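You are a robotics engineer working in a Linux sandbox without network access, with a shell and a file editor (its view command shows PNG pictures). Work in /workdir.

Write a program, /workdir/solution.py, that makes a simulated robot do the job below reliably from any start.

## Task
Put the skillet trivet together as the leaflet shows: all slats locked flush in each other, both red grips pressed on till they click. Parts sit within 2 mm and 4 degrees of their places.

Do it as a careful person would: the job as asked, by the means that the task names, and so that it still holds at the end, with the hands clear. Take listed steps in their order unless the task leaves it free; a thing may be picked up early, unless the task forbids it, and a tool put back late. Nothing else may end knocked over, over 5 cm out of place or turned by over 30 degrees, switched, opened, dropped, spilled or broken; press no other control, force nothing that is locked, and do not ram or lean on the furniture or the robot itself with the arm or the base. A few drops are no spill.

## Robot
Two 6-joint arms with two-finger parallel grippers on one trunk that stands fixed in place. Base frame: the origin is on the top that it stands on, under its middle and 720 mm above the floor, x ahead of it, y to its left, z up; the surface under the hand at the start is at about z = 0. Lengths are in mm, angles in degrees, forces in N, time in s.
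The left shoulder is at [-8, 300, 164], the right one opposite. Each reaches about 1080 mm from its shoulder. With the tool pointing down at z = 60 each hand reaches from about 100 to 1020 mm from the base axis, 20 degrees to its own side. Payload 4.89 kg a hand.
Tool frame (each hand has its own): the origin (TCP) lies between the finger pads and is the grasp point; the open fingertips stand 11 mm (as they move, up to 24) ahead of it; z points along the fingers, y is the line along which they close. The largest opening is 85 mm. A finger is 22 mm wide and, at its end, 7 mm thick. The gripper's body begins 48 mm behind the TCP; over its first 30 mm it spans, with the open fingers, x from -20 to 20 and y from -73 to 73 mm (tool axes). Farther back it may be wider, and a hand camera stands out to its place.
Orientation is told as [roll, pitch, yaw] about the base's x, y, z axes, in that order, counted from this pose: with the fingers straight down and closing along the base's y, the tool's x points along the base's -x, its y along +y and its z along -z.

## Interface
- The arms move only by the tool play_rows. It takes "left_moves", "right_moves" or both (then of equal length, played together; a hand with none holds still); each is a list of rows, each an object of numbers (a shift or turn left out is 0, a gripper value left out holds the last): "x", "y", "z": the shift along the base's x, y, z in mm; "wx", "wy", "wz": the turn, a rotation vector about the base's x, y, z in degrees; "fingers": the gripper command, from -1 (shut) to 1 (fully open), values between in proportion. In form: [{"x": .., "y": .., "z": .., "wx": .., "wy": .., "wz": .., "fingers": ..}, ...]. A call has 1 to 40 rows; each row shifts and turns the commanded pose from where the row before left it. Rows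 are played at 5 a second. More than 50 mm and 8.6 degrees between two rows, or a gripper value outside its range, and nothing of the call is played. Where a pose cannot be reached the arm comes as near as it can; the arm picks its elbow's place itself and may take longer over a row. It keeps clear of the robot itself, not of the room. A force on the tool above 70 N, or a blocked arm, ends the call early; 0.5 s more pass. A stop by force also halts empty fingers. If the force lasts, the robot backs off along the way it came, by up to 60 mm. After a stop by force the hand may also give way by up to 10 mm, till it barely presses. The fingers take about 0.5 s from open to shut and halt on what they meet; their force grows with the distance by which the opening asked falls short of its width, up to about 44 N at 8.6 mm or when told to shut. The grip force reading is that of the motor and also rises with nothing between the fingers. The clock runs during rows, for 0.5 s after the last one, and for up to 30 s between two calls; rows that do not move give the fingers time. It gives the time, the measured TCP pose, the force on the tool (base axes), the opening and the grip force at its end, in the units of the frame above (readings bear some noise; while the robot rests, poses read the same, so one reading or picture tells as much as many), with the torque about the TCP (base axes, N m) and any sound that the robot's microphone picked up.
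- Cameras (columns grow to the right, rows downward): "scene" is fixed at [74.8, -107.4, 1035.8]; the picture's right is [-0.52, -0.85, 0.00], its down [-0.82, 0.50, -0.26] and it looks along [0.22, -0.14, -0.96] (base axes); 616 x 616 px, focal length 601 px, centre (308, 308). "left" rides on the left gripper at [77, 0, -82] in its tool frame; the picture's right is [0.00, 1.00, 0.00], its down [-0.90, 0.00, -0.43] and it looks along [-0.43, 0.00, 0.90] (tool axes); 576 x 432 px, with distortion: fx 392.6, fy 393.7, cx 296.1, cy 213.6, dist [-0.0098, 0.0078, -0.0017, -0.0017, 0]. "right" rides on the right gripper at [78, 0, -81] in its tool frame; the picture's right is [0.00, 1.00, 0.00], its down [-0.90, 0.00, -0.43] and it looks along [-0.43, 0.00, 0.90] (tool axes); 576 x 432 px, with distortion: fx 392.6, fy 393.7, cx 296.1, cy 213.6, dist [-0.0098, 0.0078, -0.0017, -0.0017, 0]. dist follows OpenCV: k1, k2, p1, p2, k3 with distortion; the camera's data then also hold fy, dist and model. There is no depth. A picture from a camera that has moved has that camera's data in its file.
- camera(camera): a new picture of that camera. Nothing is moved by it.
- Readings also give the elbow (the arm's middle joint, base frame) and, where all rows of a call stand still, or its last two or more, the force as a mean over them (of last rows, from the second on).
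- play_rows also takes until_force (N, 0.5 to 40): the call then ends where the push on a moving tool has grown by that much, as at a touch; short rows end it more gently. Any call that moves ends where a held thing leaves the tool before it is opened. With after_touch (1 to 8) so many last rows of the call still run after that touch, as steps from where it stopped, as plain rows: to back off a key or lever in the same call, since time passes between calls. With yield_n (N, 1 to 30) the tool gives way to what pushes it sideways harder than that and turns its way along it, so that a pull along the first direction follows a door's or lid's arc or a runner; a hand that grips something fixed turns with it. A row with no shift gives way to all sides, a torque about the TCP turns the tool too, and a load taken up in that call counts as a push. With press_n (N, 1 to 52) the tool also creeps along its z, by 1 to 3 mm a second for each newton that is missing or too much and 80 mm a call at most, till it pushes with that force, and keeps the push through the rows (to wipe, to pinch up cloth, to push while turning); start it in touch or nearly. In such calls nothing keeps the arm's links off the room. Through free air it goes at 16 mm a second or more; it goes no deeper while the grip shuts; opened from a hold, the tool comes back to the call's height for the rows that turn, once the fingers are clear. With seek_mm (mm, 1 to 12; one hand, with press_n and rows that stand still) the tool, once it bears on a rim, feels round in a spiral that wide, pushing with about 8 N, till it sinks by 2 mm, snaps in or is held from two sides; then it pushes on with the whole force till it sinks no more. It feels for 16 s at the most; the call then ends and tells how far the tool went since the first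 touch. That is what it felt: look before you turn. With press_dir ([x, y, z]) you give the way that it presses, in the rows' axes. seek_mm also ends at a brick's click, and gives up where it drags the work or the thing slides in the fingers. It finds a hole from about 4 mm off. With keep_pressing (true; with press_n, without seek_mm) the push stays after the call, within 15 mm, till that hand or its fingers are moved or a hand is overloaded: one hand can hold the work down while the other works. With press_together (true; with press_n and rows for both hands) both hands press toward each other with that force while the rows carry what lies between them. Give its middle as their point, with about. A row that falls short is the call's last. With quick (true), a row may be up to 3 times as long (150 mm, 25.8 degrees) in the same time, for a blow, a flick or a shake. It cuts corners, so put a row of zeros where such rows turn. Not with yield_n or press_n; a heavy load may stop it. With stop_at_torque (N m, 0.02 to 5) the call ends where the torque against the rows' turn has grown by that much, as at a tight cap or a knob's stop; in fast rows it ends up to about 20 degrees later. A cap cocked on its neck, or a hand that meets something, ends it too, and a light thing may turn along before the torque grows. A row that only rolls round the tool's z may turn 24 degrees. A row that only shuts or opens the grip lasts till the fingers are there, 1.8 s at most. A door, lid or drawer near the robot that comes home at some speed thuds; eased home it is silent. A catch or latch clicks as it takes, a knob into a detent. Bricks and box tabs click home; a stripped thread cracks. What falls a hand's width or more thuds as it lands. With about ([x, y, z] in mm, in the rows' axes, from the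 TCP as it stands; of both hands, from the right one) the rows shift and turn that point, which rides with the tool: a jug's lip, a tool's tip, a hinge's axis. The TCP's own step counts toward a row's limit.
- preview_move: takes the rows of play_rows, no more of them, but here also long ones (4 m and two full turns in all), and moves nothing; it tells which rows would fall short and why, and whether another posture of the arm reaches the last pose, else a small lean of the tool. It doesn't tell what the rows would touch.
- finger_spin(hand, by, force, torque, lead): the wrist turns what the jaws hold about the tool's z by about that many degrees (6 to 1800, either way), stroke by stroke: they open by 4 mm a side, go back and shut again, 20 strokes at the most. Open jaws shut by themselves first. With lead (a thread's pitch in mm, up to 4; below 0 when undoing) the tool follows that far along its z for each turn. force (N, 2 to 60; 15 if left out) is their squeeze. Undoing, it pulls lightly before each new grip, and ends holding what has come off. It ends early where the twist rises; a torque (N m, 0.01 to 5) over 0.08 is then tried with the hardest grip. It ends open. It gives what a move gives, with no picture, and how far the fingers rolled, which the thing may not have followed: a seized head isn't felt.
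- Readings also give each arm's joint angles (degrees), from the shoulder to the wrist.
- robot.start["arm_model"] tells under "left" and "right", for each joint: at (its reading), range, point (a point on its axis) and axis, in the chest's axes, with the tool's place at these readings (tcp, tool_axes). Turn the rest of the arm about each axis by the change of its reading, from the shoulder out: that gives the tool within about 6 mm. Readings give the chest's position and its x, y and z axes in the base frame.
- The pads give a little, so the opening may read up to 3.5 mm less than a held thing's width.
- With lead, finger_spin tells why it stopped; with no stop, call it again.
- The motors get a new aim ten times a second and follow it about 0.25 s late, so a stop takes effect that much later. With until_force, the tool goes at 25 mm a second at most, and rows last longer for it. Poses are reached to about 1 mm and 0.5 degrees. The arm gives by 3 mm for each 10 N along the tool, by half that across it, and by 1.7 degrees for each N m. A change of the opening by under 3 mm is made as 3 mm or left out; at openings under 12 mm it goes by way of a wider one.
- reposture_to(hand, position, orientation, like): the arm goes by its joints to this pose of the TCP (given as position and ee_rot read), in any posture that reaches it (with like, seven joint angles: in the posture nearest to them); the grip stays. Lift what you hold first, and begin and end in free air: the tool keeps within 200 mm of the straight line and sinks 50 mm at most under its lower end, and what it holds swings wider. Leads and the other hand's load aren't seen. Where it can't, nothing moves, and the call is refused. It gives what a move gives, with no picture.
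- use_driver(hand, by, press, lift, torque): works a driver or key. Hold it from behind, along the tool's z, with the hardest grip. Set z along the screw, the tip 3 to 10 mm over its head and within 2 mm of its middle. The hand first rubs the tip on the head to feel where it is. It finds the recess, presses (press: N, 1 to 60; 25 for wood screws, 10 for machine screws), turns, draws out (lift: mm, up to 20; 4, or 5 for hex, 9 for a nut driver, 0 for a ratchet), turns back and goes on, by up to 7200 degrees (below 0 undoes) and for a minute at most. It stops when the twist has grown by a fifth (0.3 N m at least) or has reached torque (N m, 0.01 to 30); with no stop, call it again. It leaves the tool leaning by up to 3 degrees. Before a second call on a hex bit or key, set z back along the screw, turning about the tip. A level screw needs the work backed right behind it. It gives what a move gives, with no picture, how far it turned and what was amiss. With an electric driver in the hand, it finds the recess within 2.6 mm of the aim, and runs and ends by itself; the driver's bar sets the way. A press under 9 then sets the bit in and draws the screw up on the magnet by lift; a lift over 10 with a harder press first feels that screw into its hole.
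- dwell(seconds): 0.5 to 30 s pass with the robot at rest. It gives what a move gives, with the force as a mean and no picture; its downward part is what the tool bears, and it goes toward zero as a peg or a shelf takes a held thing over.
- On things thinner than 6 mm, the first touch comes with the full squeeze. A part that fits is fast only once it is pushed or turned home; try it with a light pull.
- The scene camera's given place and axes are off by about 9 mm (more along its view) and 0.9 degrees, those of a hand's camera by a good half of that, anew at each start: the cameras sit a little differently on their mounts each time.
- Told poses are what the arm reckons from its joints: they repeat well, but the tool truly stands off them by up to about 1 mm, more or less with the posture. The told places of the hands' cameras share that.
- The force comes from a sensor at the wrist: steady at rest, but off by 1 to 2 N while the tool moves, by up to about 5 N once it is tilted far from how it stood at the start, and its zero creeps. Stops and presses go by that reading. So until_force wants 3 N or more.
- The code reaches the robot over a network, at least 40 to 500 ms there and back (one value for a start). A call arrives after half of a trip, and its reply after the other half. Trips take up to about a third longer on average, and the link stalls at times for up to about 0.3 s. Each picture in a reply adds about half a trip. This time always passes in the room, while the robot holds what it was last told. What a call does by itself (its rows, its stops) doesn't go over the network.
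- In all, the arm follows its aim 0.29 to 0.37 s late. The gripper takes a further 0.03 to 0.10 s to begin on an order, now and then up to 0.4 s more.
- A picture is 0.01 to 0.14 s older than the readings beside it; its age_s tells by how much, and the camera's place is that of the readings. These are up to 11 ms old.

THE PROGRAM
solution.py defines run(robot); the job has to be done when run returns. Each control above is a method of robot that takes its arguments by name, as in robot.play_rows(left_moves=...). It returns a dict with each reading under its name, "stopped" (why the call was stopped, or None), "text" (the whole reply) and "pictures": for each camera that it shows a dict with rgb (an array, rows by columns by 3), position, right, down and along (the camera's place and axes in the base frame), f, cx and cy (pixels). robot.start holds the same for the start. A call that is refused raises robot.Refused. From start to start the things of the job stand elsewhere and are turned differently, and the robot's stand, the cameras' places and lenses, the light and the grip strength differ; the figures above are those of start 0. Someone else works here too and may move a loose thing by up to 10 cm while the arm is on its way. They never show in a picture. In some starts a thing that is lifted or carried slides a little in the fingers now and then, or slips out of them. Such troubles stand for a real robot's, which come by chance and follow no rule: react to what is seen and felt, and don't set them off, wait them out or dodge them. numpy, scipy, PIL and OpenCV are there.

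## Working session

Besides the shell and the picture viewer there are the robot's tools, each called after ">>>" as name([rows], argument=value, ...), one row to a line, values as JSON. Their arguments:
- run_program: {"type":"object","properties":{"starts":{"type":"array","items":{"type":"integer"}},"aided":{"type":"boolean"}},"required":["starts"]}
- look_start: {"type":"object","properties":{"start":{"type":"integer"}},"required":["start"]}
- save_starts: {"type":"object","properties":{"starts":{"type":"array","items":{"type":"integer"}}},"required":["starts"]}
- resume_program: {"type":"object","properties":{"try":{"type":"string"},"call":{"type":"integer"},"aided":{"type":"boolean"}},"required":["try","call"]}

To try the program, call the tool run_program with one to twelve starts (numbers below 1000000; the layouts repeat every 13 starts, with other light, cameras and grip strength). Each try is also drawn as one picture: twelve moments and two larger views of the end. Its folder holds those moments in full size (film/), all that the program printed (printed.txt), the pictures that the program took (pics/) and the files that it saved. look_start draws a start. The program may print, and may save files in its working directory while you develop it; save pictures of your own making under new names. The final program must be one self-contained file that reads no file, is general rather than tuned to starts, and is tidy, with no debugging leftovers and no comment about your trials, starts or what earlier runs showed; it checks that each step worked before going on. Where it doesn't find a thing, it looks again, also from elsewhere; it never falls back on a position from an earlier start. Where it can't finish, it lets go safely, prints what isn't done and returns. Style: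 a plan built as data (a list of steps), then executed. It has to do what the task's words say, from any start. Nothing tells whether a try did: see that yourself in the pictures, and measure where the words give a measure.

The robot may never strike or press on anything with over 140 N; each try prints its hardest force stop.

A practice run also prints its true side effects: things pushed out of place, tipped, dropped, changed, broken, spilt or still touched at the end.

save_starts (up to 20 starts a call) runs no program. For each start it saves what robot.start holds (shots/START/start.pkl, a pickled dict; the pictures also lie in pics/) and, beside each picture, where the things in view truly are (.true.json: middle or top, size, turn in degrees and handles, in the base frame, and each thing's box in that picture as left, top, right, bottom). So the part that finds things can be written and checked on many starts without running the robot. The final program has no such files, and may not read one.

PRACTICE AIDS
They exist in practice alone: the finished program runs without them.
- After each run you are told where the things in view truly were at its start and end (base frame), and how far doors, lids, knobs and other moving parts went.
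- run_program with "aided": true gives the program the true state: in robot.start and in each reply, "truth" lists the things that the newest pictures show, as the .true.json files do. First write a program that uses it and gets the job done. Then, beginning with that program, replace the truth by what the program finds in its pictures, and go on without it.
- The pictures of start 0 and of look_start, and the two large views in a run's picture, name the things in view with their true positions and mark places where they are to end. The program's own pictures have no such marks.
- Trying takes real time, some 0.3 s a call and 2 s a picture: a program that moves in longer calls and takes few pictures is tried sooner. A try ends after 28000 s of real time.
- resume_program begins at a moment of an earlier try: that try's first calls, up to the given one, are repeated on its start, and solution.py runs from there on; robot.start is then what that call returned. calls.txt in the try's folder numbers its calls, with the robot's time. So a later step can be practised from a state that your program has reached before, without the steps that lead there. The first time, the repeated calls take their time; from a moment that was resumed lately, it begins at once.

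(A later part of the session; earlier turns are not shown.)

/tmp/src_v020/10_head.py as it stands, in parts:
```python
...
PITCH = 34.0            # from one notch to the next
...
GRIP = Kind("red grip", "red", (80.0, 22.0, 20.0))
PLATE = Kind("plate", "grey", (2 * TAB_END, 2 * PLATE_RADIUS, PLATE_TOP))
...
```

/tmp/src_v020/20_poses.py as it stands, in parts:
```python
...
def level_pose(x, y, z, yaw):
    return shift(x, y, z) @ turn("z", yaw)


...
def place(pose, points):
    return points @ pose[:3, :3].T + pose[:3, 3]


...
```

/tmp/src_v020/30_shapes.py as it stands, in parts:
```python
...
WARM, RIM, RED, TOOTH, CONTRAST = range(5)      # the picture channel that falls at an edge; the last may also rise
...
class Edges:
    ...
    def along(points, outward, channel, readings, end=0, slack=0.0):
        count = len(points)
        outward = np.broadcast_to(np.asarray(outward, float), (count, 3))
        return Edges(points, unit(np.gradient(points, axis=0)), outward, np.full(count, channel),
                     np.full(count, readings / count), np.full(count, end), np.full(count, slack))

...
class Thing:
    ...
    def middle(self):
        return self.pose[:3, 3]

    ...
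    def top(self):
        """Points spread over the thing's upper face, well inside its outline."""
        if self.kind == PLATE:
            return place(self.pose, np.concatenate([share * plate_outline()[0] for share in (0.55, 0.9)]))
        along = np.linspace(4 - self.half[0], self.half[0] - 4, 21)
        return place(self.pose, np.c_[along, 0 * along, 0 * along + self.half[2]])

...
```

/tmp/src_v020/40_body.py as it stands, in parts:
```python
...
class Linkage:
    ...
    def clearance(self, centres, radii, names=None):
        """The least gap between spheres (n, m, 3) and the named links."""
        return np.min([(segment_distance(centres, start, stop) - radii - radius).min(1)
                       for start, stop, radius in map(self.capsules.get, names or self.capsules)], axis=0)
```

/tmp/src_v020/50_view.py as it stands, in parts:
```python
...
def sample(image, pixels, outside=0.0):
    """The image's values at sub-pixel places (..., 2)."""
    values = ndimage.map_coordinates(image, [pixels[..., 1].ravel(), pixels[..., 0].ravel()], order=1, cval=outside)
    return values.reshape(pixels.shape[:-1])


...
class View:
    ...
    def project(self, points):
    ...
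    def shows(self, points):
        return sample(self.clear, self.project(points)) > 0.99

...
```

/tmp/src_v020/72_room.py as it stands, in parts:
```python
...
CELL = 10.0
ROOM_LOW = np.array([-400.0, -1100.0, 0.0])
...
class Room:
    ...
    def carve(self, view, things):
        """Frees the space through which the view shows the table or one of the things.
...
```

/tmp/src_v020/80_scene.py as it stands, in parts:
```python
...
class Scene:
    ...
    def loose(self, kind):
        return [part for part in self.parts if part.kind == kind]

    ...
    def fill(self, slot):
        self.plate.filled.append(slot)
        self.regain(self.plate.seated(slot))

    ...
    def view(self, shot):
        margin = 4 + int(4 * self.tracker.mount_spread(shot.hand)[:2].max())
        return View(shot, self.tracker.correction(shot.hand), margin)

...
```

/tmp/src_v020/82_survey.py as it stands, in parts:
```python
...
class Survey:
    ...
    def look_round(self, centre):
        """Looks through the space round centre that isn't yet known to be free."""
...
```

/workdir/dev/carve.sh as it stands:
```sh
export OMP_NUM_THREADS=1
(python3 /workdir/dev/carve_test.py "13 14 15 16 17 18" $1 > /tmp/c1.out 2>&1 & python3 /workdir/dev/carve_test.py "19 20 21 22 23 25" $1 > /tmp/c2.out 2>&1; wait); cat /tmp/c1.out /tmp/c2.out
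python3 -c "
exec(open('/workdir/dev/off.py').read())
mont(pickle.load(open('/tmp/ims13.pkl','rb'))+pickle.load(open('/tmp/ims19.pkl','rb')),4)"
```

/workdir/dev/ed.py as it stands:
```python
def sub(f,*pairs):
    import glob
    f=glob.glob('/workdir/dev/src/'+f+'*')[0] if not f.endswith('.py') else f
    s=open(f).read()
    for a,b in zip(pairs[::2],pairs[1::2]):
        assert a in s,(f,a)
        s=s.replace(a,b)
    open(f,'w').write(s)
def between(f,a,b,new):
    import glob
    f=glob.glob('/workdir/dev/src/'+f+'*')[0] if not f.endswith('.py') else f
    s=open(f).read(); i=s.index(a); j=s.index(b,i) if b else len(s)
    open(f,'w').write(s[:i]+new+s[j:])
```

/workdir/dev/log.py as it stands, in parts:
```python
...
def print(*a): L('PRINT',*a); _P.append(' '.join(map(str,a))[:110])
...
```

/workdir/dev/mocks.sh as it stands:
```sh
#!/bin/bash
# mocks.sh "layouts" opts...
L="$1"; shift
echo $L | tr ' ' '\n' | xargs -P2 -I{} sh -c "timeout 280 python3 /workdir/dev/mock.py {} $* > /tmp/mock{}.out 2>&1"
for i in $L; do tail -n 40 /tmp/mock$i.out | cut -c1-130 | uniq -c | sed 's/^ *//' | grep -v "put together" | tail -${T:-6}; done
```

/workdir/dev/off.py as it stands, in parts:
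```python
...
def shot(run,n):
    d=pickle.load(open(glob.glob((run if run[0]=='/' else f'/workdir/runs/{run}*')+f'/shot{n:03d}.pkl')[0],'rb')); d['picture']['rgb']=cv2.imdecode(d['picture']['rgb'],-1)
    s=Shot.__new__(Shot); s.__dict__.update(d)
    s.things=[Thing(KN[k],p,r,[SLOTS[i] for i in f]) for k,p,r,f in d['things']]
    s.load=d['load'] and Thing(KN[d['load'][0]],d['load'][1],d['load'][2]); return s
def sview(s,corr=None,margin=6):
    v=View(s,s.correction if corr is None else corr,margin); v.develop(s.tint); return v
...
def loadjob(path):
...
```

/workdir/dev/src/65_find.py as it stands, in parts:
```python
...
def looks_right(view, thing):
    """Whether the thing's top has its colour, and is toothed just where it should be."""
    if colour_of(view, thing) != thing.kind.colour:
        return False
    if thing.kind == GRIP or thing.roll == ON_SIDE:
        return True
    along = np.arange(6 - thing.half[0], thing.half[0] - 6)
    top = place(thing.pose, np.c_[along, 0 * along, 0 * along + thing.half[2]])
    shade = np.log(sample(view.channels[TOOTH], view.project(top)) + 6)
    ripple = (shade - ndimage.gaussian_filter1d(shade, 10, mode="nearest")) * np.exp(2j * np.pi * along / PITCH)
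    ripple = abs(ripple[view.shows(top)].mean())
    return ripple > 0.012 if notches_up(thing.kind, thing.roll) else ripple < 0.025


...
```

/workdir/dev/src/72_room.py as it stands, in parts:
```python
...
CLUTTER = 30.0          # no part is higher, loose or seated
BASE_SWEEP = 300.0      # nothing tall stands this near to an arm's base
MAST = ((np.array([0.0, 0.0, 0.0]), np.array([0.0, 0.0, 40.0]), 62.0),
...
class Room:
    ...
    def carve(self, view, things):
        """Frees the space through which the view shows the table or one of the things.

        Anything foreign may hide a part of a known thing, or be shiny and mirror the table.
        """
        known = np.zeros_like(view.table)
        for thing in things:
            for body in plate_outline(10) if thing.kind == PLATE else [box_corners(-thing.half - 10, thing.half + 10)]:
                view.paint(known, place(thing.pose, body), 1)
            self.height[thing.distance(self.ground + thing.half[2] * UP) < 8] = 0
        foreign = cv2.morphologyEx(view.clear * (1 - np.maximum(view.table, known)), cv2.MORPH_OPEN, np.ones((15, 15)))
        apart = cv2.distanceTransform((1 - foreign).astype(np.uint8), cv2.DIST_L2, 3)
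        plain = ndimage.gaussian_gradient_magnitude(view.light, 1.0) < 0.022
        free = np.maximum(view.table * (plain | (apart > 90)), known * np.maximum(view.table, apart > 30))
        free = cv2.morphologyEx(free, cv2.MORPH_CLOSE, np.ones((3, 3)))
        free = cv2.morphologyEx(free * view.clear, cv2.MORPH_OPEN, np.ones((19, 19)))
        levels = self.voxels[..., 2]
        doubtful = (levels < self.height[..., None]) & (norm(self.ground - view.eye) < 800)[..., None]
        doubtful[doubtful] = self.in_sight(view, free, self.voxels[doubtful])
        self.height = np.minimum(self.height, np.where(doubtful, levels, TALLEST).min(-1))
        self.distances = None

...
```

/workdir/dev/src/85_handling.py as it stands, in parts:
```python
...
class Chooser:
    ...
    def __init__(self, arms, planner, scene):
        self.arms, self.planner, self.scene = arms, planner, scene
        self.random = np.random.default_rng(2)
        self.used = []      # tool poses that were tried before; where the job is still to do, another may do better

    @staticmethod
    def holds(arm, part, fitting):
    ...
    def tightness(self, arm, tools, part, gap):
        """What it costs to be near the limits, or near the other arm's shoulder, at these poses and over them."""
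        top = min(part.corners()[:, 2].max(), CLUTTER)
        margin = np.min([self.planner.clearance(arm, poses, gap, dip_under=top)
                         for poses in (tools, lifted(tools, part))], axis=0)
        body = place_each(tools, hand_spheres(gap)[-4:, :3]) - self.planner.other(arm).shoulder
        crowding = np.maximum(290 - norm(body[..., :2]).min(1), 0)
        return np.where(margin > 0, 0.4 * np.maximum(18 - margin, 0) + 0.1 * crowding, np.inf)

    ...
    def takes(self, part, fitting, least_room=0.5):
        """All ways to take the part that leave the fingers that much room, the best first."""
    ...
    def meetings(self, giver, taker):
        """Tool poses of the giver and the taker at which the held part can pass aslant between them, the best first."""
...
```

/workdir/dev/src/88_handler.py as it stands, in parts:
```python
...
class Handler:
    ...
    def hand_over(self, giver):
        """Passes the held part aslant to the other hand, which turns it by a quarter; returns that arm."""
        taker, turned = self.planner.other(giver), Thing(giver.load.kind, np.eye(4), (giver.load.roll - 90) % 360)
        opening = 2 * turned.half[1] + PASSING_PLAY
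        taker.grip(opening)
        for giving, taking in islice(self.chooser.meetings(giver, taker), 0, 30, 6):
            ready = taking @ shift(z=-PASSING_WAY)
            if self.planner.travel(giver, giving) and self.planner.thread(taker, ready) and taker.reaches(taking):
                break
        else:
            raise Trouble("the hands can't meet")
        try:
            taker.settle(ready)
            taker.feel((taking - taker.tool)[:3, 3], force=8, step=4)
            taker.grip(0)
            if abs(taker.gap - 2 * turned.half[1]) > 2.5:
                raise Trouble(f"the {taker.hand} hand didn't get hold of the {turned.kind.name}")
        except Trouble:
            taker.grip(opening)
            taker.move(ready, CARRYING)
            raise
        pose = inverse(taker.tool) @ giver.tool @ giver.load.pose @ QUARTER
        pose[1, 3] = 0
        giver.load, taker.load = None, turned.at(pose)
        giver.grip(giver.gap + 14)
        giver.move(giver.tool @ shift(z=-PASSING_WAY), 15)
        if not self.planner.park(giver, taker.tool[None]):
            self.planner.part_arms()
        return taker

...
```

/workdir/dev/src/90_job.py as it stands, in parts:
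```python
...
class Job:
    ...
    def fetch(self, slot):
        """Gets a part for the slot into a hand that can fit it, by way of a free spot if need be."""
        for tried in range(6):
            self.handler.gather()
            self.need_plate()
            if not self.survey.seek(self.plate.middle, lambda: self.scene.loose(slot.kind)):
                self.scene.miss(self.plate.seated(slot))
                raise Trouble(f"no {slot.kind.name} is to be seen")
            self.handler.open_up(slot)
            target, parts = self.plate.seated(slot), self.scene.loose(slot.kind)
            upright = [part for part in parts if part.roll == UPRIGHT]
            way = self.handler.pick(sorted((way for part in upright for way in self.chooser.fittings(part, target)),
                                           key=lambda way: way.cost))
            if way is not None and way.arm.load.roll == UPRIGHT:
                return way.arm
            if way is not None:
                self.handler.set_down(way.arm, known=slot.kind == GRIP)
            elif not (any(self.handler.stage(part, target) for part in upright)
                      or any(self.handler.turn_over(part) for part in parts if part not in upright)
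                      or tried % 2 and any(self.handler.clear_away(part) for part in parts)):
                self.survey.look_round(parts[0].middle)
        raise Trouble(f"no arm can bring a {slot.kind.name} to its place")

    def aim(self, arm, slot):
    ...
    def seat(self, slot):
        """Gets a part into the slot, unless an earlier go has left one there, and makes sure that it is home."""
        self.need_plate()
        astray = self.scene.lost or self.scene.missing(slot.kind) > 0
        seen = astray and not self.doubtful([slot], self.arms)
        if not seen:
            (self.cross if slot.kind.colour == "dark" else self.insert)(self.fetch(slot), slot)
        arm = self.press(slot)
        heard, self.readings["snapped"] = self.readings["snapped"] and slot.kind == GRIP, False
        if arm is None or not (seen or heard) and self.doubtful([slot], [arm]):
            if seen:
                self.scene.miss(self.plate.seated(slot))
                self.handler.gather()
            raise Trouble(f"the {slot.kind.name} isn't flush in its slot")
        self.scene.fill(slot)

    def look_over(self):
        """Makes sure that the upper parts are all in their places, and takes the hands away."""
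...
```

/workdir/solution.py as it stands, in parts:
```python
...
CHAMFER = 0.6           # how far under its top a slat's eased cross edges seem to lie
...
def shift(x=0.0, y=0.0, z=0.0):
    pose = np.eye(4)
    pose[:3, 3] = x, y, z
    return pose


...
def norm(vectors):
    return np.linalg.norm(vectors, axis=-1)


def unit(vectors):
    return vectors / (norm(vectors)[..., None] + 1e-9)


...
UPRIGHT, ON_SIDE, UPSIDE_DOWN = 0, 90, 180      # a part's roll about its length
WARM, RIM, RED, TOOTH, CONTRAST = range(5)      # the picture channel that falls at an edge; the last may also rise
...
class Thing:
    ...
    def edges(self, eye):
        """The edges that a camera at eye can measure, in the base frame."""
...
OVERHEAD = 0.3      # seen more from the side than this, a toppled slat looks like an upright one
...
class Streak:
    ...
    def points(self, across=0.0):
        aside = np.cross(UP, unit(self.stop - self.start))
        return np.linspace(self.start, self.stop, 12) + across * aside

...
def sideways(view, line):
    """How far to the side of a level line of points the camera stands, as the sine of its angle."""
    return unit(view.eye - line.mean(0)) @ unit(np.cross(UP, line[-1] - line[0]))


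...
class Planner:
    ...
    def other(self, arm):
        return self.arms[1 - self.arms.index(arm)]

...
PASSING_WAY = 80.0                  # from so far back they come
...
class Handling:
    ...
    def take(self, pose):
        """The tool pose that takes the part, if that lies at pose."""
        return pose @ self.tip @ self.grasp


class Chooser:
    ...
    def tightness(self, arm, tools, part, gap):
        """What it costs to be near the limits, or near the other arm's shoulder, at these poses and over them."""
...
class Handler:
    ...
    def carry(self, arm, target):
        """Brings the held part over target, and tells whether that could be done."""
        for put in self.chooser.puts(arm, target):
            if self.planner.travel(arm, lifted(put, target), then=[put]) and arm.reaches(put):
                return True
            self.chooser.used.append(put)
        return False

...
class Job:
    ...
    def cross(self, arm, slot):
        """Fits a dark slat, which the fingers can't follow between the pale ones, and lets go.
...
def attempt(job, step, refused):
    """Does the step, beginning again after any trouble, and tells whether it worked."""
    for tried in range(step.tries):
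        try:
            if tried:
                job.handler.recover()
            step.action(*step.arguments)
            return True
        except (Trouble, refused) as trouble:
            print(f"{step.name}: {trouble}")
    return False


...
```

```bash
cd /workdir && cat > /tmp/e.py <<'E'
exec(open('/workdir/dev/ed.py').read())
sub('65','''    shade = np.log(sample(view.channels[TOOTH], view.project(top)) + 6)
    ripple = (shade - ndimage.gaussian_filter1d(shade, 10, mode="nearest")) * np.exp(2j * np.pi * along / PITCH)
    ripple = abs(ripple[view.shows(top)].mean())
''','''    along, top = along[view.shows(top)], top[view.shows(top)]
    shade = np.log(sample(view.channels[TOOTH], view.project(top)) + 6)
    ripple = (shade - ndimage.gaussian_filter1d(shade, 10, mode="nearest")) * np.exp(2j * np.pi * along / PITCH)
    ripple = abs(ripple.mean())
''')
sub('72','''        free = np.maximum(view.table * (plain | (apart > 90)), known * np.maximum(view.table, apart > 30))
        free = cv2.morphologyEx(free, cv2.MORPH_CLOSE, np.ones((3, 3)))
''','''        trusted = (view.table > 0) | (apart > 30) | (view.warmth > WOODEN)
        free = np.maximum(view.table * (plain | (apart > 90)), known * trusted)
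        free = cv2.morphologyEx(free, cv2.MORPH_CLOSE, np.ones((3, 3)))
''','BASE_SWEEP = 300.0 ','WOODEN = 0.5            # the warmth of a part, and more than that of paper or steel\nBASE_SWEEP = 300.0 ')
sub('85','''another may do better
''','''another may do better
        self.daring = 0.0   # by so much a hand may come nearer than usual to what stands on the table
''','self.planner.clearance(arm, poses, gap, dip_under=top)','self.planner.clearance(arm, poses, gap, dip_under=top, berth=-self.daring)')
sub('90','''                self.survey.look_round(parts[0].middle)
''','''                self.survey.look_round(parts[0].middle)
                self.chooser.daring = min(self.chooser.daring + 3, 9)
''','''        self.scene.fill(slot)
''','''        self.scene.fill(slot)
        self.chooser.daring = 0.0
''')
sub('88','islice(self.chooser.meetings(giver, taker), 0, 30, 6)','islice(self.chooser.meetings(giver, taker), 0, 24, 4)')
E
python3 /tmp/e.py; export OMP_NUM_THREADS=1; (python3 dev/ident_test.py "14 16 26 28 30 31 32 33" > /tmp/m1 & python3 dev/ident_test.py "34 35 36 37" > /tmp/m2; wait); cat /tmp/m1 /tmp/m2
cat > /tmp/t.py <<'E'
exec(open('/workdir/dev/off.py').read())
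run='020_start32'
j=loadjob(f'/workdir/runs/{run}/survey.pkl'); room=j.scene.room
part=[p for p in j.scene.loose(GRIP) if p.middle[1]>-300][0]
for n in range(64,76):
    s=shot(run,n); v=sview(s,None,5)
    if n==64:
        L=level_pose(613,-248,0,0); u,w=np.meshgrid(np.linspace(0.02,.98,61),np.linspace(-200,200,83)); P=place(L,np.c_[-96.5+133.5*u.ravel(),w.ravel(),265*u.ravel()]); P=P[v.shows(P)]
        print('leaflet warmth',np.percentile(sample(v.warmth,v.project(P)),[10,50,80,90,97]),'grip',sample(v.warmth,v.project(part.top())).round(2))
    j.scene.tints[s.hand]=s.tint
    th=[t for t in s.things if v.shows(t.top()).mean()>.5 or t.kind==PLATE]
    room.carve(v,th); r=[]
    for d in (0,3,6,9): j.chooser.daring=d; r.append((len(j.chooser.takes(part,True)),len(j.chooser.takes(part,False))))
    print(n,r)
i0=int((490-ROOM_LOW[0])/CELL); j0=int((-200-ROOM_LOW[1])/CELL)
for i in range(i0,i0+8): print(int(ROOM_LOW[0]+i*CELL),room.height[i,j0:j0+15].astype(int))
E
python3 /tmp/t.py
```

```text
total 282 partial 37 bad 0
found 40
found 88
found 121
total 233 partial 37 bad 0
leaflet warmth [0.4  0.43 0.51 0.63 0.78] grip [1.32 1.27 1.19 1.09 1.   0.91 0.83 0.78 0.75 0.75 0.78 0.83 0.9  0.98 1.06 1.12 1.15 1.17 1.2  1.21 1.18]
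64 [(0, 0), (0, 0), (0, 2), (0, 6)]
65 [(0, 0), (0, 0), (0, 2), (0, 16)]
66 [(0, 0), (0, 16), (0, 34), (0, 96)]
67 [(0, 0), (0, 16), (0, 34), (0, 96)]
68 [(0, 0), (0, 16), (0, 34), (0, 96)]
69 [(0, 0), (0, 24), (0, 42), (0, 96)]
70 [(0, 20), (0, 40), (0, 54), (0, 96)]
71 [(0, 52), (0, 94), (0, 140), (0, 203)]
72 [(0, 52), (0, 94), (0, 140), (0, 203)]
73 [(0, 52), (0, 94), (0, 140), (0, 203)]
74 [(0, 52), (0, 94), (0, 140), (0, 203)]
75 [(0, 62), (0, 138), (0, 164), (0, 206)]
490 [0 0 0 0 0 0 0 0 0 0 0 0 0 0 0]
500 [0 0 0 0 0 0 0 0 0 0 0 0 0 0 0]
510 [ 0  0  0  0  0  0  0  0 30 30 10  0  0  0  0]
520 [30 30 30 20 20 30 40 50 50 50 40 20 30 30 30]
530 [60 50 50 50 40 50 60 70 70 70 60 40 50 50 50]
540 [90 90 70 70 70 70 70 90 90 90 90 60 70 70 70]
550 [100 110  90  90  90  90  90 110 110 110 110  80  90  90  90]
560 [120 140 160 110 110 110 110 130 130 130 130 110 110 110 110]
```

```bash
cd /workdir && sed -i 's/^WOODEN = 0.5 /WOODEN = 0.6 /' dev/src/72_room.py && OMP_NUM_THREADS=1 python3 /tmp/t.py | sed -n '2,13p' | tr '\n' ' ' && dev/carve.sh later 2>&1 | tail -14; cat dev/src/60_fit.py dev/src/70_track.py
```

```text
64 [(0, 0), (0, 0), (0, 2), (0, 6)] 65 [(0, 0), (0, 0), (0, 2), (0, 16)] 66 [(0, 0), (0, 0), (0, 2), (0, 16)] 67 [(0, 0), (0, 0), (0, 2), (0, 16)] 68 [(0, 0), (0, 0), (0, 2), (0, 16)] 69 [(0, 0), (0, 0), (0, 2), (0, 44)] 70 [(0, 0), (0, 0), (0, 2), (0, 44)] 71 [(0, 4), (0, 4), (0, 18), (0, 123)] 72 [(0, 4), (0, 4), (0, 18), (0, 123)] 73 [(0, 4), (0, 4), (0, 18), (0, 123)] 74 [(0, 4), (0, 4), (0, 18), (0, 123)] 75 [(0, 4), (0, 4), (0, 18), (0, 123)] 13 ['pill -5', 'leaf 3@[-14, 211, 150]', 'spin -5'] takes [0, 3, 8, 9] 244 access [np.int64(3), np.int64(19), np.int64(21)] 382
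14 ['pill 2', 'pill -5', 'leaf 11@[33, 211, 265]', 'spin 15'] takes [4, 6, 10, 13] 283 access [np.int64(20), np.int64(21), np.int64(21)] 395
15 ['leaf 8@[55, 206, 265]', 'pill 5', 'spin -5'] takes [0, 4, 5, 8] 202 access [np.int64(21), np.int64(24), np.int64(25)] 455
16 ['pill -5', 'leaf 6@[41, 209, 265]', 'pill -5', 'spin -5'] takes [0, 7, 8, 10] 222 access [np.int64(17), np.int64(18), np.int64(19)] 382
17 ['leaf 5@[15, -210, 221]', 'pill -5'] takes [4, 6, 9, 12] 213 access [np.int64(20), np.int64(23), np.int64(27)] 461
18 ['pill 5', 'leaf 3@[-28, 212, 115]', 'spin 2', 'pill -5'] takes [0, 2, 4, 7] 228 access [np.int64(20), np.int64(23), np.int64(24)] 439
19 ['pill -5', 'spin -5', 'leaf 3@[-12, 210, 168]', 'pill -5'] takes [0, 0, 3, 4] 182 access [np.int64(19), np.int64(20), np.int64(21)] 401
20 ['leaf 3@[1, -211, 230]', 'pill -5'] takes [3, 5, 7, 8] 210 access [np.int64(21), np.int64(24), np.int64(25)] 445
21 ['pill -5', 'pill -5', 'leaf 12@[37, -210, 265]'] takes [1, 2, 2, 4] 223 access [0, np.int64(19), np.int64(20)] 343
22 ['pill 8', 'pill -5', 'leaf 6@[2, -210, 203]', 'spin 2'] takes [0, 1, 2, 3] 184 access [np.int64(6), np.int64(8), np.int64(8)] 263
23 ['leaf 15@[37, 210, 265]', 'pill 2', 'pill -5'] takes [0, 0, 0, 7] 203 access [np.int64(25), np.int64(32), np.int64(32)] 502
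25 ['leaf 4@[-9, -210, 203]', 'pill 5', 'pill -5'] takes [5, 7, 7, 8] 269 access [np.int64(22), np.int64(23), np.int64(25)] 452
# ---------------------------------------------------------------- fitting a thing's edges to a picture

PROFILE_STEP = 0.5      # px
FAINTEST_EDGE = 0.05    # relative fall of a channel for each px
IN_PLANE = [0, 1, 5]


class Probe:
    """A thing's edges that a view shows, and how their pixels move with the thing's pose."""

    def __init__(self, view, thing, others):
        edges = thing.edges(view.eye)
        self.whole = edges
        keep = view.shows(edges.points + 1.5 * edges.outward) & view.shows(edges.points - 1.5 * edges.outward)
        for other in others:
            keep &= ~other.hides(view.eye, edges.points + 1.5 * edges.outward)
        if thing.kind == PLATE:
            for block in thing.blocks():
                outside = edges.points + 1.5 * edges.outward
                keep &= ~block.hides(view.eye, outside) | (block.distance(edges.points) < 0.1)
        self.view, self.edges = view, edges.only(keep)
        points = self.edges.points
        self.pixels = view.project(points)
        slopes = np.stack([view.project(points + 0.1 * axis) - self.pixels for axis in np.eye(3)], -1) / 0.1
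        tangents = unit(dot(slopes, self.edges.tangents[:, None]))
        normals = np.c_[tangents[:, 1], -tangents[:, 0]]
        self.normals = normals * np.sign(dot(normals, dot(slopes, self.edges.outward[:, None])))[:, None]
        gain = np.einsum("ni,nij->nj", self.normals, slopes) @ thing.pose[:3, :3]
        self.scale = norm(gain)
        self.slack = self.edges.slack * self.scale
        self.jacobian = np.c_[gain, np.radians(np.cross(place(inverse(thing.pose), points), gain))]

    def profiles(self, width):
        """Offsets in px along each edge's normal, and how steeply the picture falls there."""
        steps = int(width / PROFILE_STEP) + 8
        offsets = np.arange(-steps, steps + 1) * PROFILE_STEP
        pixels = self.pixels[:, None] + offsets[:, None] * self.normals[:, None]
        values = np.zeros(pixels.shape[:2], np.float32)
        for channel in np.unique(self.edges.channel):
            rows = self.edges.channel == channel
            values[rows] = sample(self.view.channels[channel], pixels[rows])
        fall = -ndimage.gaussian_filter1d(values, 1.6, axis=1, order=1) / PROFILE_STEP
        fall = np.where(self.edges.channel[:, None] == CONTRAST, np.abs(fall), fall)
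        fall *= ndimage.minimum_filter1d(sample(self.view.clear, pixels), 9, axis=1) > 0.99
        level = ndimage.maximum_filter1d(np.abs(values), 13, axis=1) + 15
        return offsets, fall, level * np.where(self.edges.channel == TOOTH, 0.4, 1.0)[:, None]

    def residuals(self, window):
        """How many px outside its expected place each edge is found, and whether it is found."""
        window = window + 0.6 * self.slack
        offsets, fall, level = self.profiles(2.5 * window.max())
        peak = (fall[:, 1:-1] >= fall[:, :-2]) & (fall[:, 1:-1] > fall[:, 2:])
        peak &= fall[:, 1:-1] > FAINTEST_EDGE * level[:, 1:-1]
        appeal = peak * fall[:, 1:-1] * np.exp(-0.5 * (offsets[1:-1] / window[:, None]) ** 2)
        rows, best = np.arange(len(fall)), appeal.argmax(1) + 1
        before, at, after = (fall[rows, best + k] for k in (-1, 0, 1))
        found = offsets[best] + PROFILE_STEP * 0.5 * (before - after) / np.minimum(before - 2 * at + after, -1e-6)
        return found, (appeal.max(1) > 0) & (np.abs(found) < 2.5 * window)


@dataclass
class Fit:
    """A thing where a picture shows it, and how well the picture bears that out."""
    thing: Thing
    in_view: float = 0.0        # share of its edges that the picture could show
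    support: float = 0.0        # share of these that are there
    ends_found: int = 0
    ends_missing: int = 0
    evidence: float = 0.0       # edges that are there, less those that aren't
    rows: np.ndarray = None     # whitened equations: rows @ twist = misfit
    misfit: np.ndarray = None

    @property
    def good(self):
        enough = 0.05 if self.thing.kind == PLATE else 0.15
        return self.support > 0.6 and self.in_view > enough and self.ends_found >= self.ends_missing


def search(view, thing, reach, others):
    """Moves the thing within reach (along, across, up, yaw) to where its edges match best, coarse to fine."""
    reach = np.array(reach, float)
    for _ in range(3):
        probe = Probe(view, thing, others)
        if len(probe.pixels) < 8:
            break
        sight = place(inverse(thing.pose), view.eye) - place(inverse(thing.pose), probe.edges.points).mean(0)
        moves = np.eye(6)[[0, 1, 2, 5]]
        moves[2, :2] = sight[:2] / max(sight[2], 0.5 * norm(sight))
        jacobian = probe.jacobian @ moves.T
        sweep = np.abs(jacobian).max(0) * reach
        counts = np.clip(np.rint(sweep), [1, 1, 0, 1], [7, 7, 2, 5]).astype(int)
        coarseness = (sweep / np.maximum(counts, 1)).max()
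        offsets, fall, level = probe.profiles(sweep.sum())
        strength = np.clip(fall / level - 0.02, 0, 0.16)
        strength = ndimage.maximum_filter1d(strength, 1 + 2 * int(0.8 * coarseness), axis=1)
        strength = ndimage.gaussian_filter1d(strength, 0.5 + 0.5 * coarseness, axis=1)
        grid = np.stack(np.meshgrid(*(np.arange(-n, n + 1) / max(n, 1) for n in counts)), -1).reshape(-1, 4)
        columns = np.rint(((grid * reach) @ jacobian.T - offsets[0]) / PROFILE_STEP).astype(int)
        score = strength[np.arange(len(strength)), columns] @ (np.sqrt(probe.edges.weight) / (1 + probe.edges.slack))
        best = grid[np.argmax(score * (1 - 0.01 * dot(grid, grid)))]
        thing = thing.at(thing.pose @ twist_pose(best * reach @ moves))
        reach *= np.minimum(1.3 / np.maximum(counts, 1), 1)
        if coarseness < 1.5:
            break
    return thing


def fit(view, thing, spread, others=(), reach=None):
    """Fits the thing to the view; spread is the standard error of its given pose, as a twist."""
    spread = np.array(spread, float)
    given = thing.pose
    others = [block for other in others for block in other.blocks()]
    thing = search(view, thing, 2.5 * spread[[0, 1, 2, 5]] if reach is None else reach, others)
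    for window in (2.5, 2.0, 1.5, 1.5):
        probe = Probe(view, thing, others)
        if len(probe.pixels) < 8:
            return Fit(thing)
        offsets, found = probe.residuals(window)
        noise = 0.35 + 0.08 * probe.scale + probe.slack
        weight = np.sqrt(found * probe.edges.weight / (1 + (offsets / (0.5 * window + noise)) ** 4)) / noise
        rows, misfit = probe.jacobian * weight[:, None], offsets * weight
        covariance = np.linalg.inv(rows.T @ rows + np.diag(spread ** -2))
        step = covariance @ (rows.T @ misfit + pose_twist(inverse(thing.pose) @ given) / spread ** 2)
        thing = thing.at(thing.pose @ twist_pose(step))
    there = found & (np.abs(offsets - probe.jacobian @ step) < 1.2 + 0.4 * probe.scale + 1.5 * probe.slack)
    weight, end = probe.edges.weight, probe.edges.end
    shown = [way for way in (-1, 1) if weight[end == way].sum() > 0.4 * probe.whole.weight[probe.whole.end == way].sum()]
    ends_found = sum(np.average(there[end == way], weights=weight[end == way]) > 0.35 for way in shown)
    support, rim = np.average(there, weights=np.sqrt(weight)), probe.edges.channel == RIM
    if weight[rim].sum() > 1.5:
        support = min(support, there[rim].mean() + 0.15)
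    basis, triangle = np.linalg.qr(rows)
    return Fit(thing, len(weight) / len(probe.whole.weight), support, ends_found, len(shown) - ends_found,
               np.sqrt(weight) @ (there - 0.6), triangle, basis.T @ misfit - triangle @ step)
# ---------------------------------------------------------------- where things are, and how the cameras sit

HANDS = ("left", "right")
MOUNT_SPREAD = np.array([6.0, 6.0, 8.0, 0.9, 0.9, 0.9])       # of a camera on its mount
POSTURE_SPREAD = np.array([0.35, 0.35, 0.35, 0.07, 0.07, 0.07])   # of the hand, anew in each posture
MODEL_SPREAD = np.array([0.15, 0.15, 0.3, 0.05, 0.05, 0.06])      # of a fit beyond its own noise
ANYWHERE = (100.0, 100.0, 30.0)
SURPRISE = 45.0


class Tracker:
    """A Kalman filter over both cameras' mounts, the error of the newest view, and (x, y, yaw) of each thing."""

    VIEW = slice(12, 18)

    def __init__(self):
        self.state = np.zeros(18)
        self.covariance = np.diag(np.r_[MOUNT_SPREAD, MOUNT_SPREAD, POSTURE_SPREAD] ** 2)
        self.cells = {}

    @staticmethod
    def mount(hand):
        return slice(6 * HANDS.index(hand), 6 * HANDS.index(hand) + 6)

    def correction(self, hand):
        return self.state[self.mount(hand)].copy()

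    def mount_spread(self, hand):
        return np.sqrt(np.diag(self.covariance)[self.mount(hand)])

    def forget(self, cells, spread):
        self.covariance[cells, :] = 0
        self.covariance[:, cells] = 0
        self.covariance[cells, cells] = np.diag(np.square(spread))

    def new_view(self):
        self.state[self.VIEW] = 0
        self.forget(self.VIEW, POSTURE_SPREAD)

    def put(self, thing, spread=ANYWHERE):
        """Starts the thing's track anew from its present pose."""
        if thing not in self.cells:
            self.cells[thing] = slice(len(self.state), len(self.state) + 3)
            self.state, self.covariance = np.pad(self.state, (0, 3)), np.pad(self.covariance, (0, 3))
        self.state[self.cells[thing]] = *thing.middle[:2], heading(thing.pose)
        self.forget(self.cells[thing], spread)

    def drop(self, thing):
        self.cells.pop(thing, None)

    @staticmethod
    def pose_for(thing, cells):
        x, y, yaw = cells
        return level_pose(x, y, thing.middle[2], yaw - heading(thing.pose)) @ shift(*-thing.middle) @ thing.pose

    def expected(self, view, thing, seen_pose):
        """The twist from seen_pose to where the view should show the thing, and its slopes by the state."""
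        flip = turn("z", 180 if abs(wrapped(heading(seen_pose) - heading(thing.pose))) > 90 else 0)
        front = inverse(seen_pose) @ view.pose
        mount, cells = self.mount(view.hand), self.cells[thing]

        def twist(values):
            camera = view.told @ twist_pose(values[:6])
            return pose_twist(front @ inverse(camera) @ self.pose_for(thing, values[6:]) @ flip)

        values = np.r_[self.state[mount] + self.state[self.VIEW], self.state[cells]]
        now = twist(values)
        local = np.array([twist(values + 0.01 * axis) - now for axis in np.eye(9)]).T / 0.01
        slopes = np.zeros((6, len(self.state)))
        slopes[:, mount], slopes[:, self.VIEW], slopes[:, cells] = local[:, :6], local[:, :6], local[:, 6:]
        return now, slopes

    def predict(self, view, thing):
        """The thing as the view should show it, and the standard error of that."""
        twist, slopes = self.expected(view, thing, thing.pose)
        spread = np.sqrt(np.diag(slopes @ self.covariance @ slopes.T) + MODEL_SPREAD ** 2)
        return thing.at(thing.pose @ twist_pose(twist)), spread

    def innovation(self, view, thing, result):
        twist, slopes = self.expected(view, thing, result.thing.pose)
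        rows, model = result.rows @ slopes, result.rows * MODEL_SPREAD
        return result.misfit - result.rows @ twist, rows, rows @ self.covariance @ rows.T + model @ model.T + np.eye(6)

    def surprise(self, view, thing, result):
        misfit, _, covariance = self.innovation(view, thing, result)
        return misfit @ np.linalg.solve(covariance, misfit)

    def update(self, view, thing, result):
        """Takes a fit in; a thing that isn't where it should be counts as moved."""
        if self.surprise(view, thing, result) > SURPRISE:
            self.put(thing)
            if self.surprise(view, thing, result) > SURPRISE:
                return
        misfit, rows, covariance = self.innovation(view, thing, result)
        gain = np.linalg.solve(covariance, rows @ self.covariance).T
        self.state += gain @ misfit
        self.covariance -= gain @ covariance @ gain.T
        self.covariance = (self.covariance + self.covariance.T) / 2
        for other, cells in self.cells.items():
            other.pose = self.pose_for(other, self.state[cells])
```

```bash
cd /workdir && sed -i 's/^WOODEN = 0.6 /WOODEN = 0.7 /; s/(view.warmth > WOODEN)/(ndimage.maximum_filter(view.warmth, 7) > WOODEN)/' dev/src/72_room.py && OMP_NUM_THREADS=1 python3 /tmp/t.py | sed -n '2,13p' | tr '\n' ' ' && echo && dev/carve.sh later 2>&1 | tail -14 | sed 's/access.*//'
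```

```text
64 [(0, 34), (0, 46), (0, 58), (0, 118)] 65 [(0, 114), (0, 122), (0, 122), (0, 234)] 66 [(0, 114), (0, 122), (0, 122), (0, 234)] 67 [(0, 118), (0, 122), (0, 122), (0, 238)] 68 [(0, 118), (0, 122), (0, 122), (0, 238)] 69 [(0, 118), (0, 122), (0, 122), (0, 238)] 70 [(0, 118), (0, 122), (0, 122), (0, 238)] 71 [(0, 186), (0, 242), (0, 259), (0, 282)] 72 [(0, 186), (0, 242), (0, 259), (0, 282)] 73 [(0, 186), (0, 242), (0, 259), (0, 282)] 74 [(0, 186), (0, 242), (0, 259), (0, 282)] 75 [(0, 186), (0, 242), (0, 259), (0, 282)] 
13 ['pill -5', 'leaf 3@[-18, 211, 141]', 'spin -5'] takes [0, 3, 8, 9] 244 
14 ['pill 2', 'pill -5', 'leaf 11@[33, 211, 265]', 'spin 15'] takes [4, 6, 10, 13] 283 
15 ['leaf 8@[55, 206, 265]', 'pill 5', 'spin -5'] takes [0, 4, 5, 8] 202 
16 ['pill -5', 'leaf 6@[41, 209, 265]', 'pill -5', 'spin -5'] takes [0, 7, 8, 10] 222 
17 ['leaf 5@[15, -210, 221]', 'pill -5'] takes [4, 6, 9, 12] 213 
18 ['pill 5', 'leaf 3@[-28, 212, 115]', 'spin 2', 'pill -5'] takes [0, 2, 4, 7] 228 
19 ['pill -5', 'spin -5', 'leaf 3@[-65, -210, 62]', 'pill -5'] takes [0, 0, 3, 4] 183 
20 ['leaf 3@[1, -211, 230]', 'pill -5'] takes [3, 5, 7, 8] 211 
21 ['pill -5', 'pill -5', 'leaf 12@[37, -210, 265]'] takes [1, 2, 2, 4] 223 
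22 ['pill 8', 'pill -5', 'leaf 6@[2, -210, 203]', 'spin 2'] takes [0, 1, 2, 3] 184 
23 ['leaf 15@[37, 210, 265]', 'pill 2', 'pill -5'] takes [0, 0, 2, 7] 205 
25 ['leaf 4@[-9, -210, 203]', 'pill 5', 'pill -5'] takes [5, 7, 7, 8] 269 
```

```bash
cd /workdir && cat dev/build.py && awk 'length>120{print FILENAME":"FNR": "$0}' dev/src/*.py && python3 dev/build.py && cat > dev/lint.py <<'E'
import ast,re,collections
src=open('/workdir/solution.py').read(); t=ast.parse(src)
loads=collections.Counter()
for n in ast.walk(t):
    if isinstance(n,ast.Name) and isinstance(n.ctx,ast.Load): loads[n.id]+=1
    if isinstance(n,ast.Attribute) and isinstance(n.ctx,ast.Load): loads[n.attr]+=1
for n in ast.walk(t):
    if isinstance(n,(ast.Import,ast.ImportFrom)):
        for a in n.names:
            if not loads[a.asname or a.name]: print('import',a.name)
    if isinstance(n,(ast.FunctionDef,ast.ClassDef)) and not loads[n.name] and n.name not in('run','__init__'): print('def',n.name)
    if isinstance(n,ast.Attribute) and isinstance(n.ctx,ast.Store) and not loads[n.attr]: print('attr',n.attr)
    if isinstance(n,ast.FunctionDef):
        used={m.id for m in ast.walk(n) if isinstance(m,ast.Name) and isinstance(m.ctx,ast.Load)}
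        st={m.id for m in ast.walk(n) if isinstance(m,ast.Name) and isinstance(m.ctx,ast.Store)}|{a.arg for a in n.args.args}
        for v in st-used-{'_','self'}: print('local',n.name,v)
for n in t.body:
    if isinstance(n,ast.Assign):
        for m in ast.walk(n):
            if isinstance(m,ast.Name) and isinstance(m.ctx,ast.Store) and not loads[m.id]: print('const',m.id)
print(len(src.splitlines()),'lines')
E
python3 dev/lint.py
```

```text
"""build.py [dev-file ...]: concatenates dev/src (+ dev files) into solution.py"""
import sys,glob
def source(extra=()):
    return '\n\n'.join(open(f).read().rstrip('\n')+'\n' for f in sorted(glob.glob('/workdir/dev/src/*.py'))+list(extra))
if __name__=='__main__':
    open('/workdir/solution.py','w').write(source(['/workdir/dev/'+a for a in sys.argv[1:]]))
dev/src/30_shapes.py:44:         return replace(self, points=place(pose, self.points), tangents=self.tangents @ axes, outward=self.outward @ axes)
dev/src/30_shapes.py:62:     lines = [((facing * half, -3, CHAMFER - top), (facing * half, 3, CHAMFER - top), (facing, 0, 0), WARM, 1, facing, 0.5)
dev/src/50_view.py:70:         rings = centres + 1.1 * radii[:, None] * (np.cos(around) * first + np.sin(around) * np.cross(unit(sight), first))
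dev/src/60_fit.py:127:     shown = [way for way in (-1, 1) if weight[end == way].sum() > 0.4 * probe.whole.weight[probe.whole.end == way].sum()]
dev/src/65_find.py:129:     toppled = [(ON_SIDE, 0), (ON_SIDE, 180), (UPSIDE_DOWN, 0)] if abs(sideways(view, streak.points())) < OVERHEAD else []
dev/src/82_survey.py:17:         angles = np.c_[np.zeros(count), self.random.choice([0, 0, 12, 24], count), self.random.uniform(-180, 180, count)]
dev/src/82_survey.py:55:             same = next((k for k, old in enumerate(hints) if np.median(cdist(hint.seen, old.guessed).min(1)) < 16), None)
dev/src/84_strays.py:62:     middles = first + chords / 2 + unit(chords) * random.uniform(-0.5, 0.5, (len(first), 1)) * (length - norm(chords))[:, None]
dev/src/85_handling.py:155:             if len(group) < count and not any(np.allclose(way.take(np.eye(4)), other.take(np.eye(4))) for other in group):
dev/src/85_handling.py:214:                      + sum(self.tightness(arm, shift(*end) @ tools, handle, width + 14) for end in (0 * offset, offset)))
dev/src/85_handling.py:299:             total = hold_cost + costs + np.maximum(*(tightness(taker, takings @ shift(z=-back)) for back in (0, PASSING_WAY)))
dev/src/88_handler.py:105:             if len(tried) < 5 and all(norm(other.middle - earlier.middle) > 70 for earlier in tried) and self.carry(arm, other):
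const IN_PLANE
2630 lines
```

```bash
cd /workdir && cat > /tmp/e.py <<'E'
exec(open('/workdir/dev/ed.py').read())
sub('30','''        return replace(self, points=place(pose, self.points), tangents=self.tangents @ axes, outward=self.outward @ axes)
''','''        return replace(self, points=place(pose, self.points),
                       tangents=self.tangents @ axes, outward=self.outward @ axes)
''','''    lines = [((facing * half, -3, CHAMFER - top), (facing * half, 3, CHAMFER - top), (facing, 0, 0), WARM, 1, facing, 0.5)
             ] if facing else []
''','''    lines = []
    if facing:
        x, foot = facing * half, CHAMFER - top
        lines.append(((x, -3, foot), (x, 3, foot), (facing, 0, 0), WARM, 1, facing, 0.5))
''')
sub('50','''        rings = centres + 1.1 * radii[:, None] * (np.cos(around) * first + np.sin(around) * np.cross(unit(sight), first))
''','''        second = np.cross(unit(sight), first)
        rings = centres + 1.1 * radii[:, None] * (np.cos(around) * first + np.sin(around) * second)
''')
sub('60','''    weight, end = probe.edges.weight, probe.edges.end
    shown = [way for way in (-1, 1) if weight[end == way].sum() > 0.4 * probe.whole.weight[probe.whole.end == way].sum()]
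''','''    weight, end, whole = probe.edges.weight, probe.edges.end, probe.whole
    shown = [way for way in (-1, 1) if weight[end == way].sum() > 0.4 * whole.weight[whole.end == way].sum()]
''','len(weight) / len(probe.whole.weight)','len(weight) / len(whole.weight)','IN_PLANE = [0, 1, 5]\n','')
sub('65','''    toppled = [(ON_SIDE, 0), (ON_SIDE, 180), (UPSIDE_DOWN, 0)] if abs(sideways(view, streak.points())) < OVERHEAD else []
''','''    overhead = abs(sideways(view, streak.points())) < OVERHEAD
    toppled = [(ON_SIDE, 0), (ON_SIDE, 180), (UPSIDE_DOWN, 0)] if overhead else []
''')
sub('82','''        angles = np.c_[np.zeros(count), self.random.choice([0, 0, 12, 24], count), self.random.uniform(-180, 180, count)]
''','''        leans, turns = self.random.choice([0, 0, 12, 24], count), self.random.uniform(-180, 180, count)
        angles = np.c_[np.zeros(count), leans, turns]
''','''            same = next((k for k, old in enumerate(hints) if np.median(cdist(hint.seen, old.guessed).min(1)) < 16), None)
''','''            distances = [np.median(cdist(hint.seen, old.guessed).min(1)) for old in hints]
            same = next((k for k, distance in enumerate(distances) if distance < 16), None)
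''')
sub('84','''    middles = first + chords / 2 + unit(chords) * random.uniform(-0.5, 0.5, (len(first), 1)) * (length - norm(chords))[:, None]
''','''    slides = random.uniform(-0.5, 0.5, len(first)) * (length - norm(chords))
    middles = first + chords / 2 + unit(chords) * slides[:, None]
''')
sub('85','''            if len(group) < count and not any(np.allclose(way.take(np.eye(4)), other.take(np.eye(4))) for other in group):
''','''            hold = way.tip @ way.grasp
            if len(group) < count and not any(np.allclose(hold, other.tip @ other.grasp) for other in group):
''','''                     + sum(self.tightness(arm, shift(*end) @ tools, handle, width + 14) for end in (0 * offset, offset)))
''','''                     + sum(self.tightness(arm, poses, handle, width + 14) for poses in (tools, shift(*offset) @ tools)))
''','''            total = hold_cost + costs + np.maximum(*(tightness(taker, takings @ shift(z=-back)) for back in (0, PASSING_WAY)))
''','''            ready = takings @ shift(z=-PASSING_WAY)
            total = hold_cost + costs + np.maximum(tightness(taker, takings), tightness(taker, ready))
''')
sub('88','''            if len(tried) < 5 and all(norm(other.middle - earlier.middle) > 70 for earlier in tried) and self.carry(arm, other):
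''','''            fresh = len(tried) < 5 and all(norm(other.middle - earlier.middle) > 70 for earlier in tried)
            if fresh and self.carry(arm, other):
''')
sub('99','''        except (Trouble, refused) as trouble:
''','''        except (Trouble, refused, ValueError, IndexError) as trouble:      # the last two: too little to reckon with
''')
E
python3 /tmp/e.py && awk 'length>120{print FILENAME":"FNR": "$0}' dev/src/*.py; python3 dev/build.py && python3 dev/lint.py && grep -n -i "start [0-9]\|run [0-9]\|trial\|debug\|earlier run\|TODO" solution.py; python3 dev/build.py log.py && (time T=8 dev/mocks.sh "6 9" slip=0.03 move=0.02) 2>&1 | tail -20
```

```text
2640 lines
1 RESULT 6 seated 14 clock 1420 moved 1
1 RESULT 9 seated 14 clock 1198 moved 3

real	3m14.530s
user	5m42.861s
sys	0m5.262s
```

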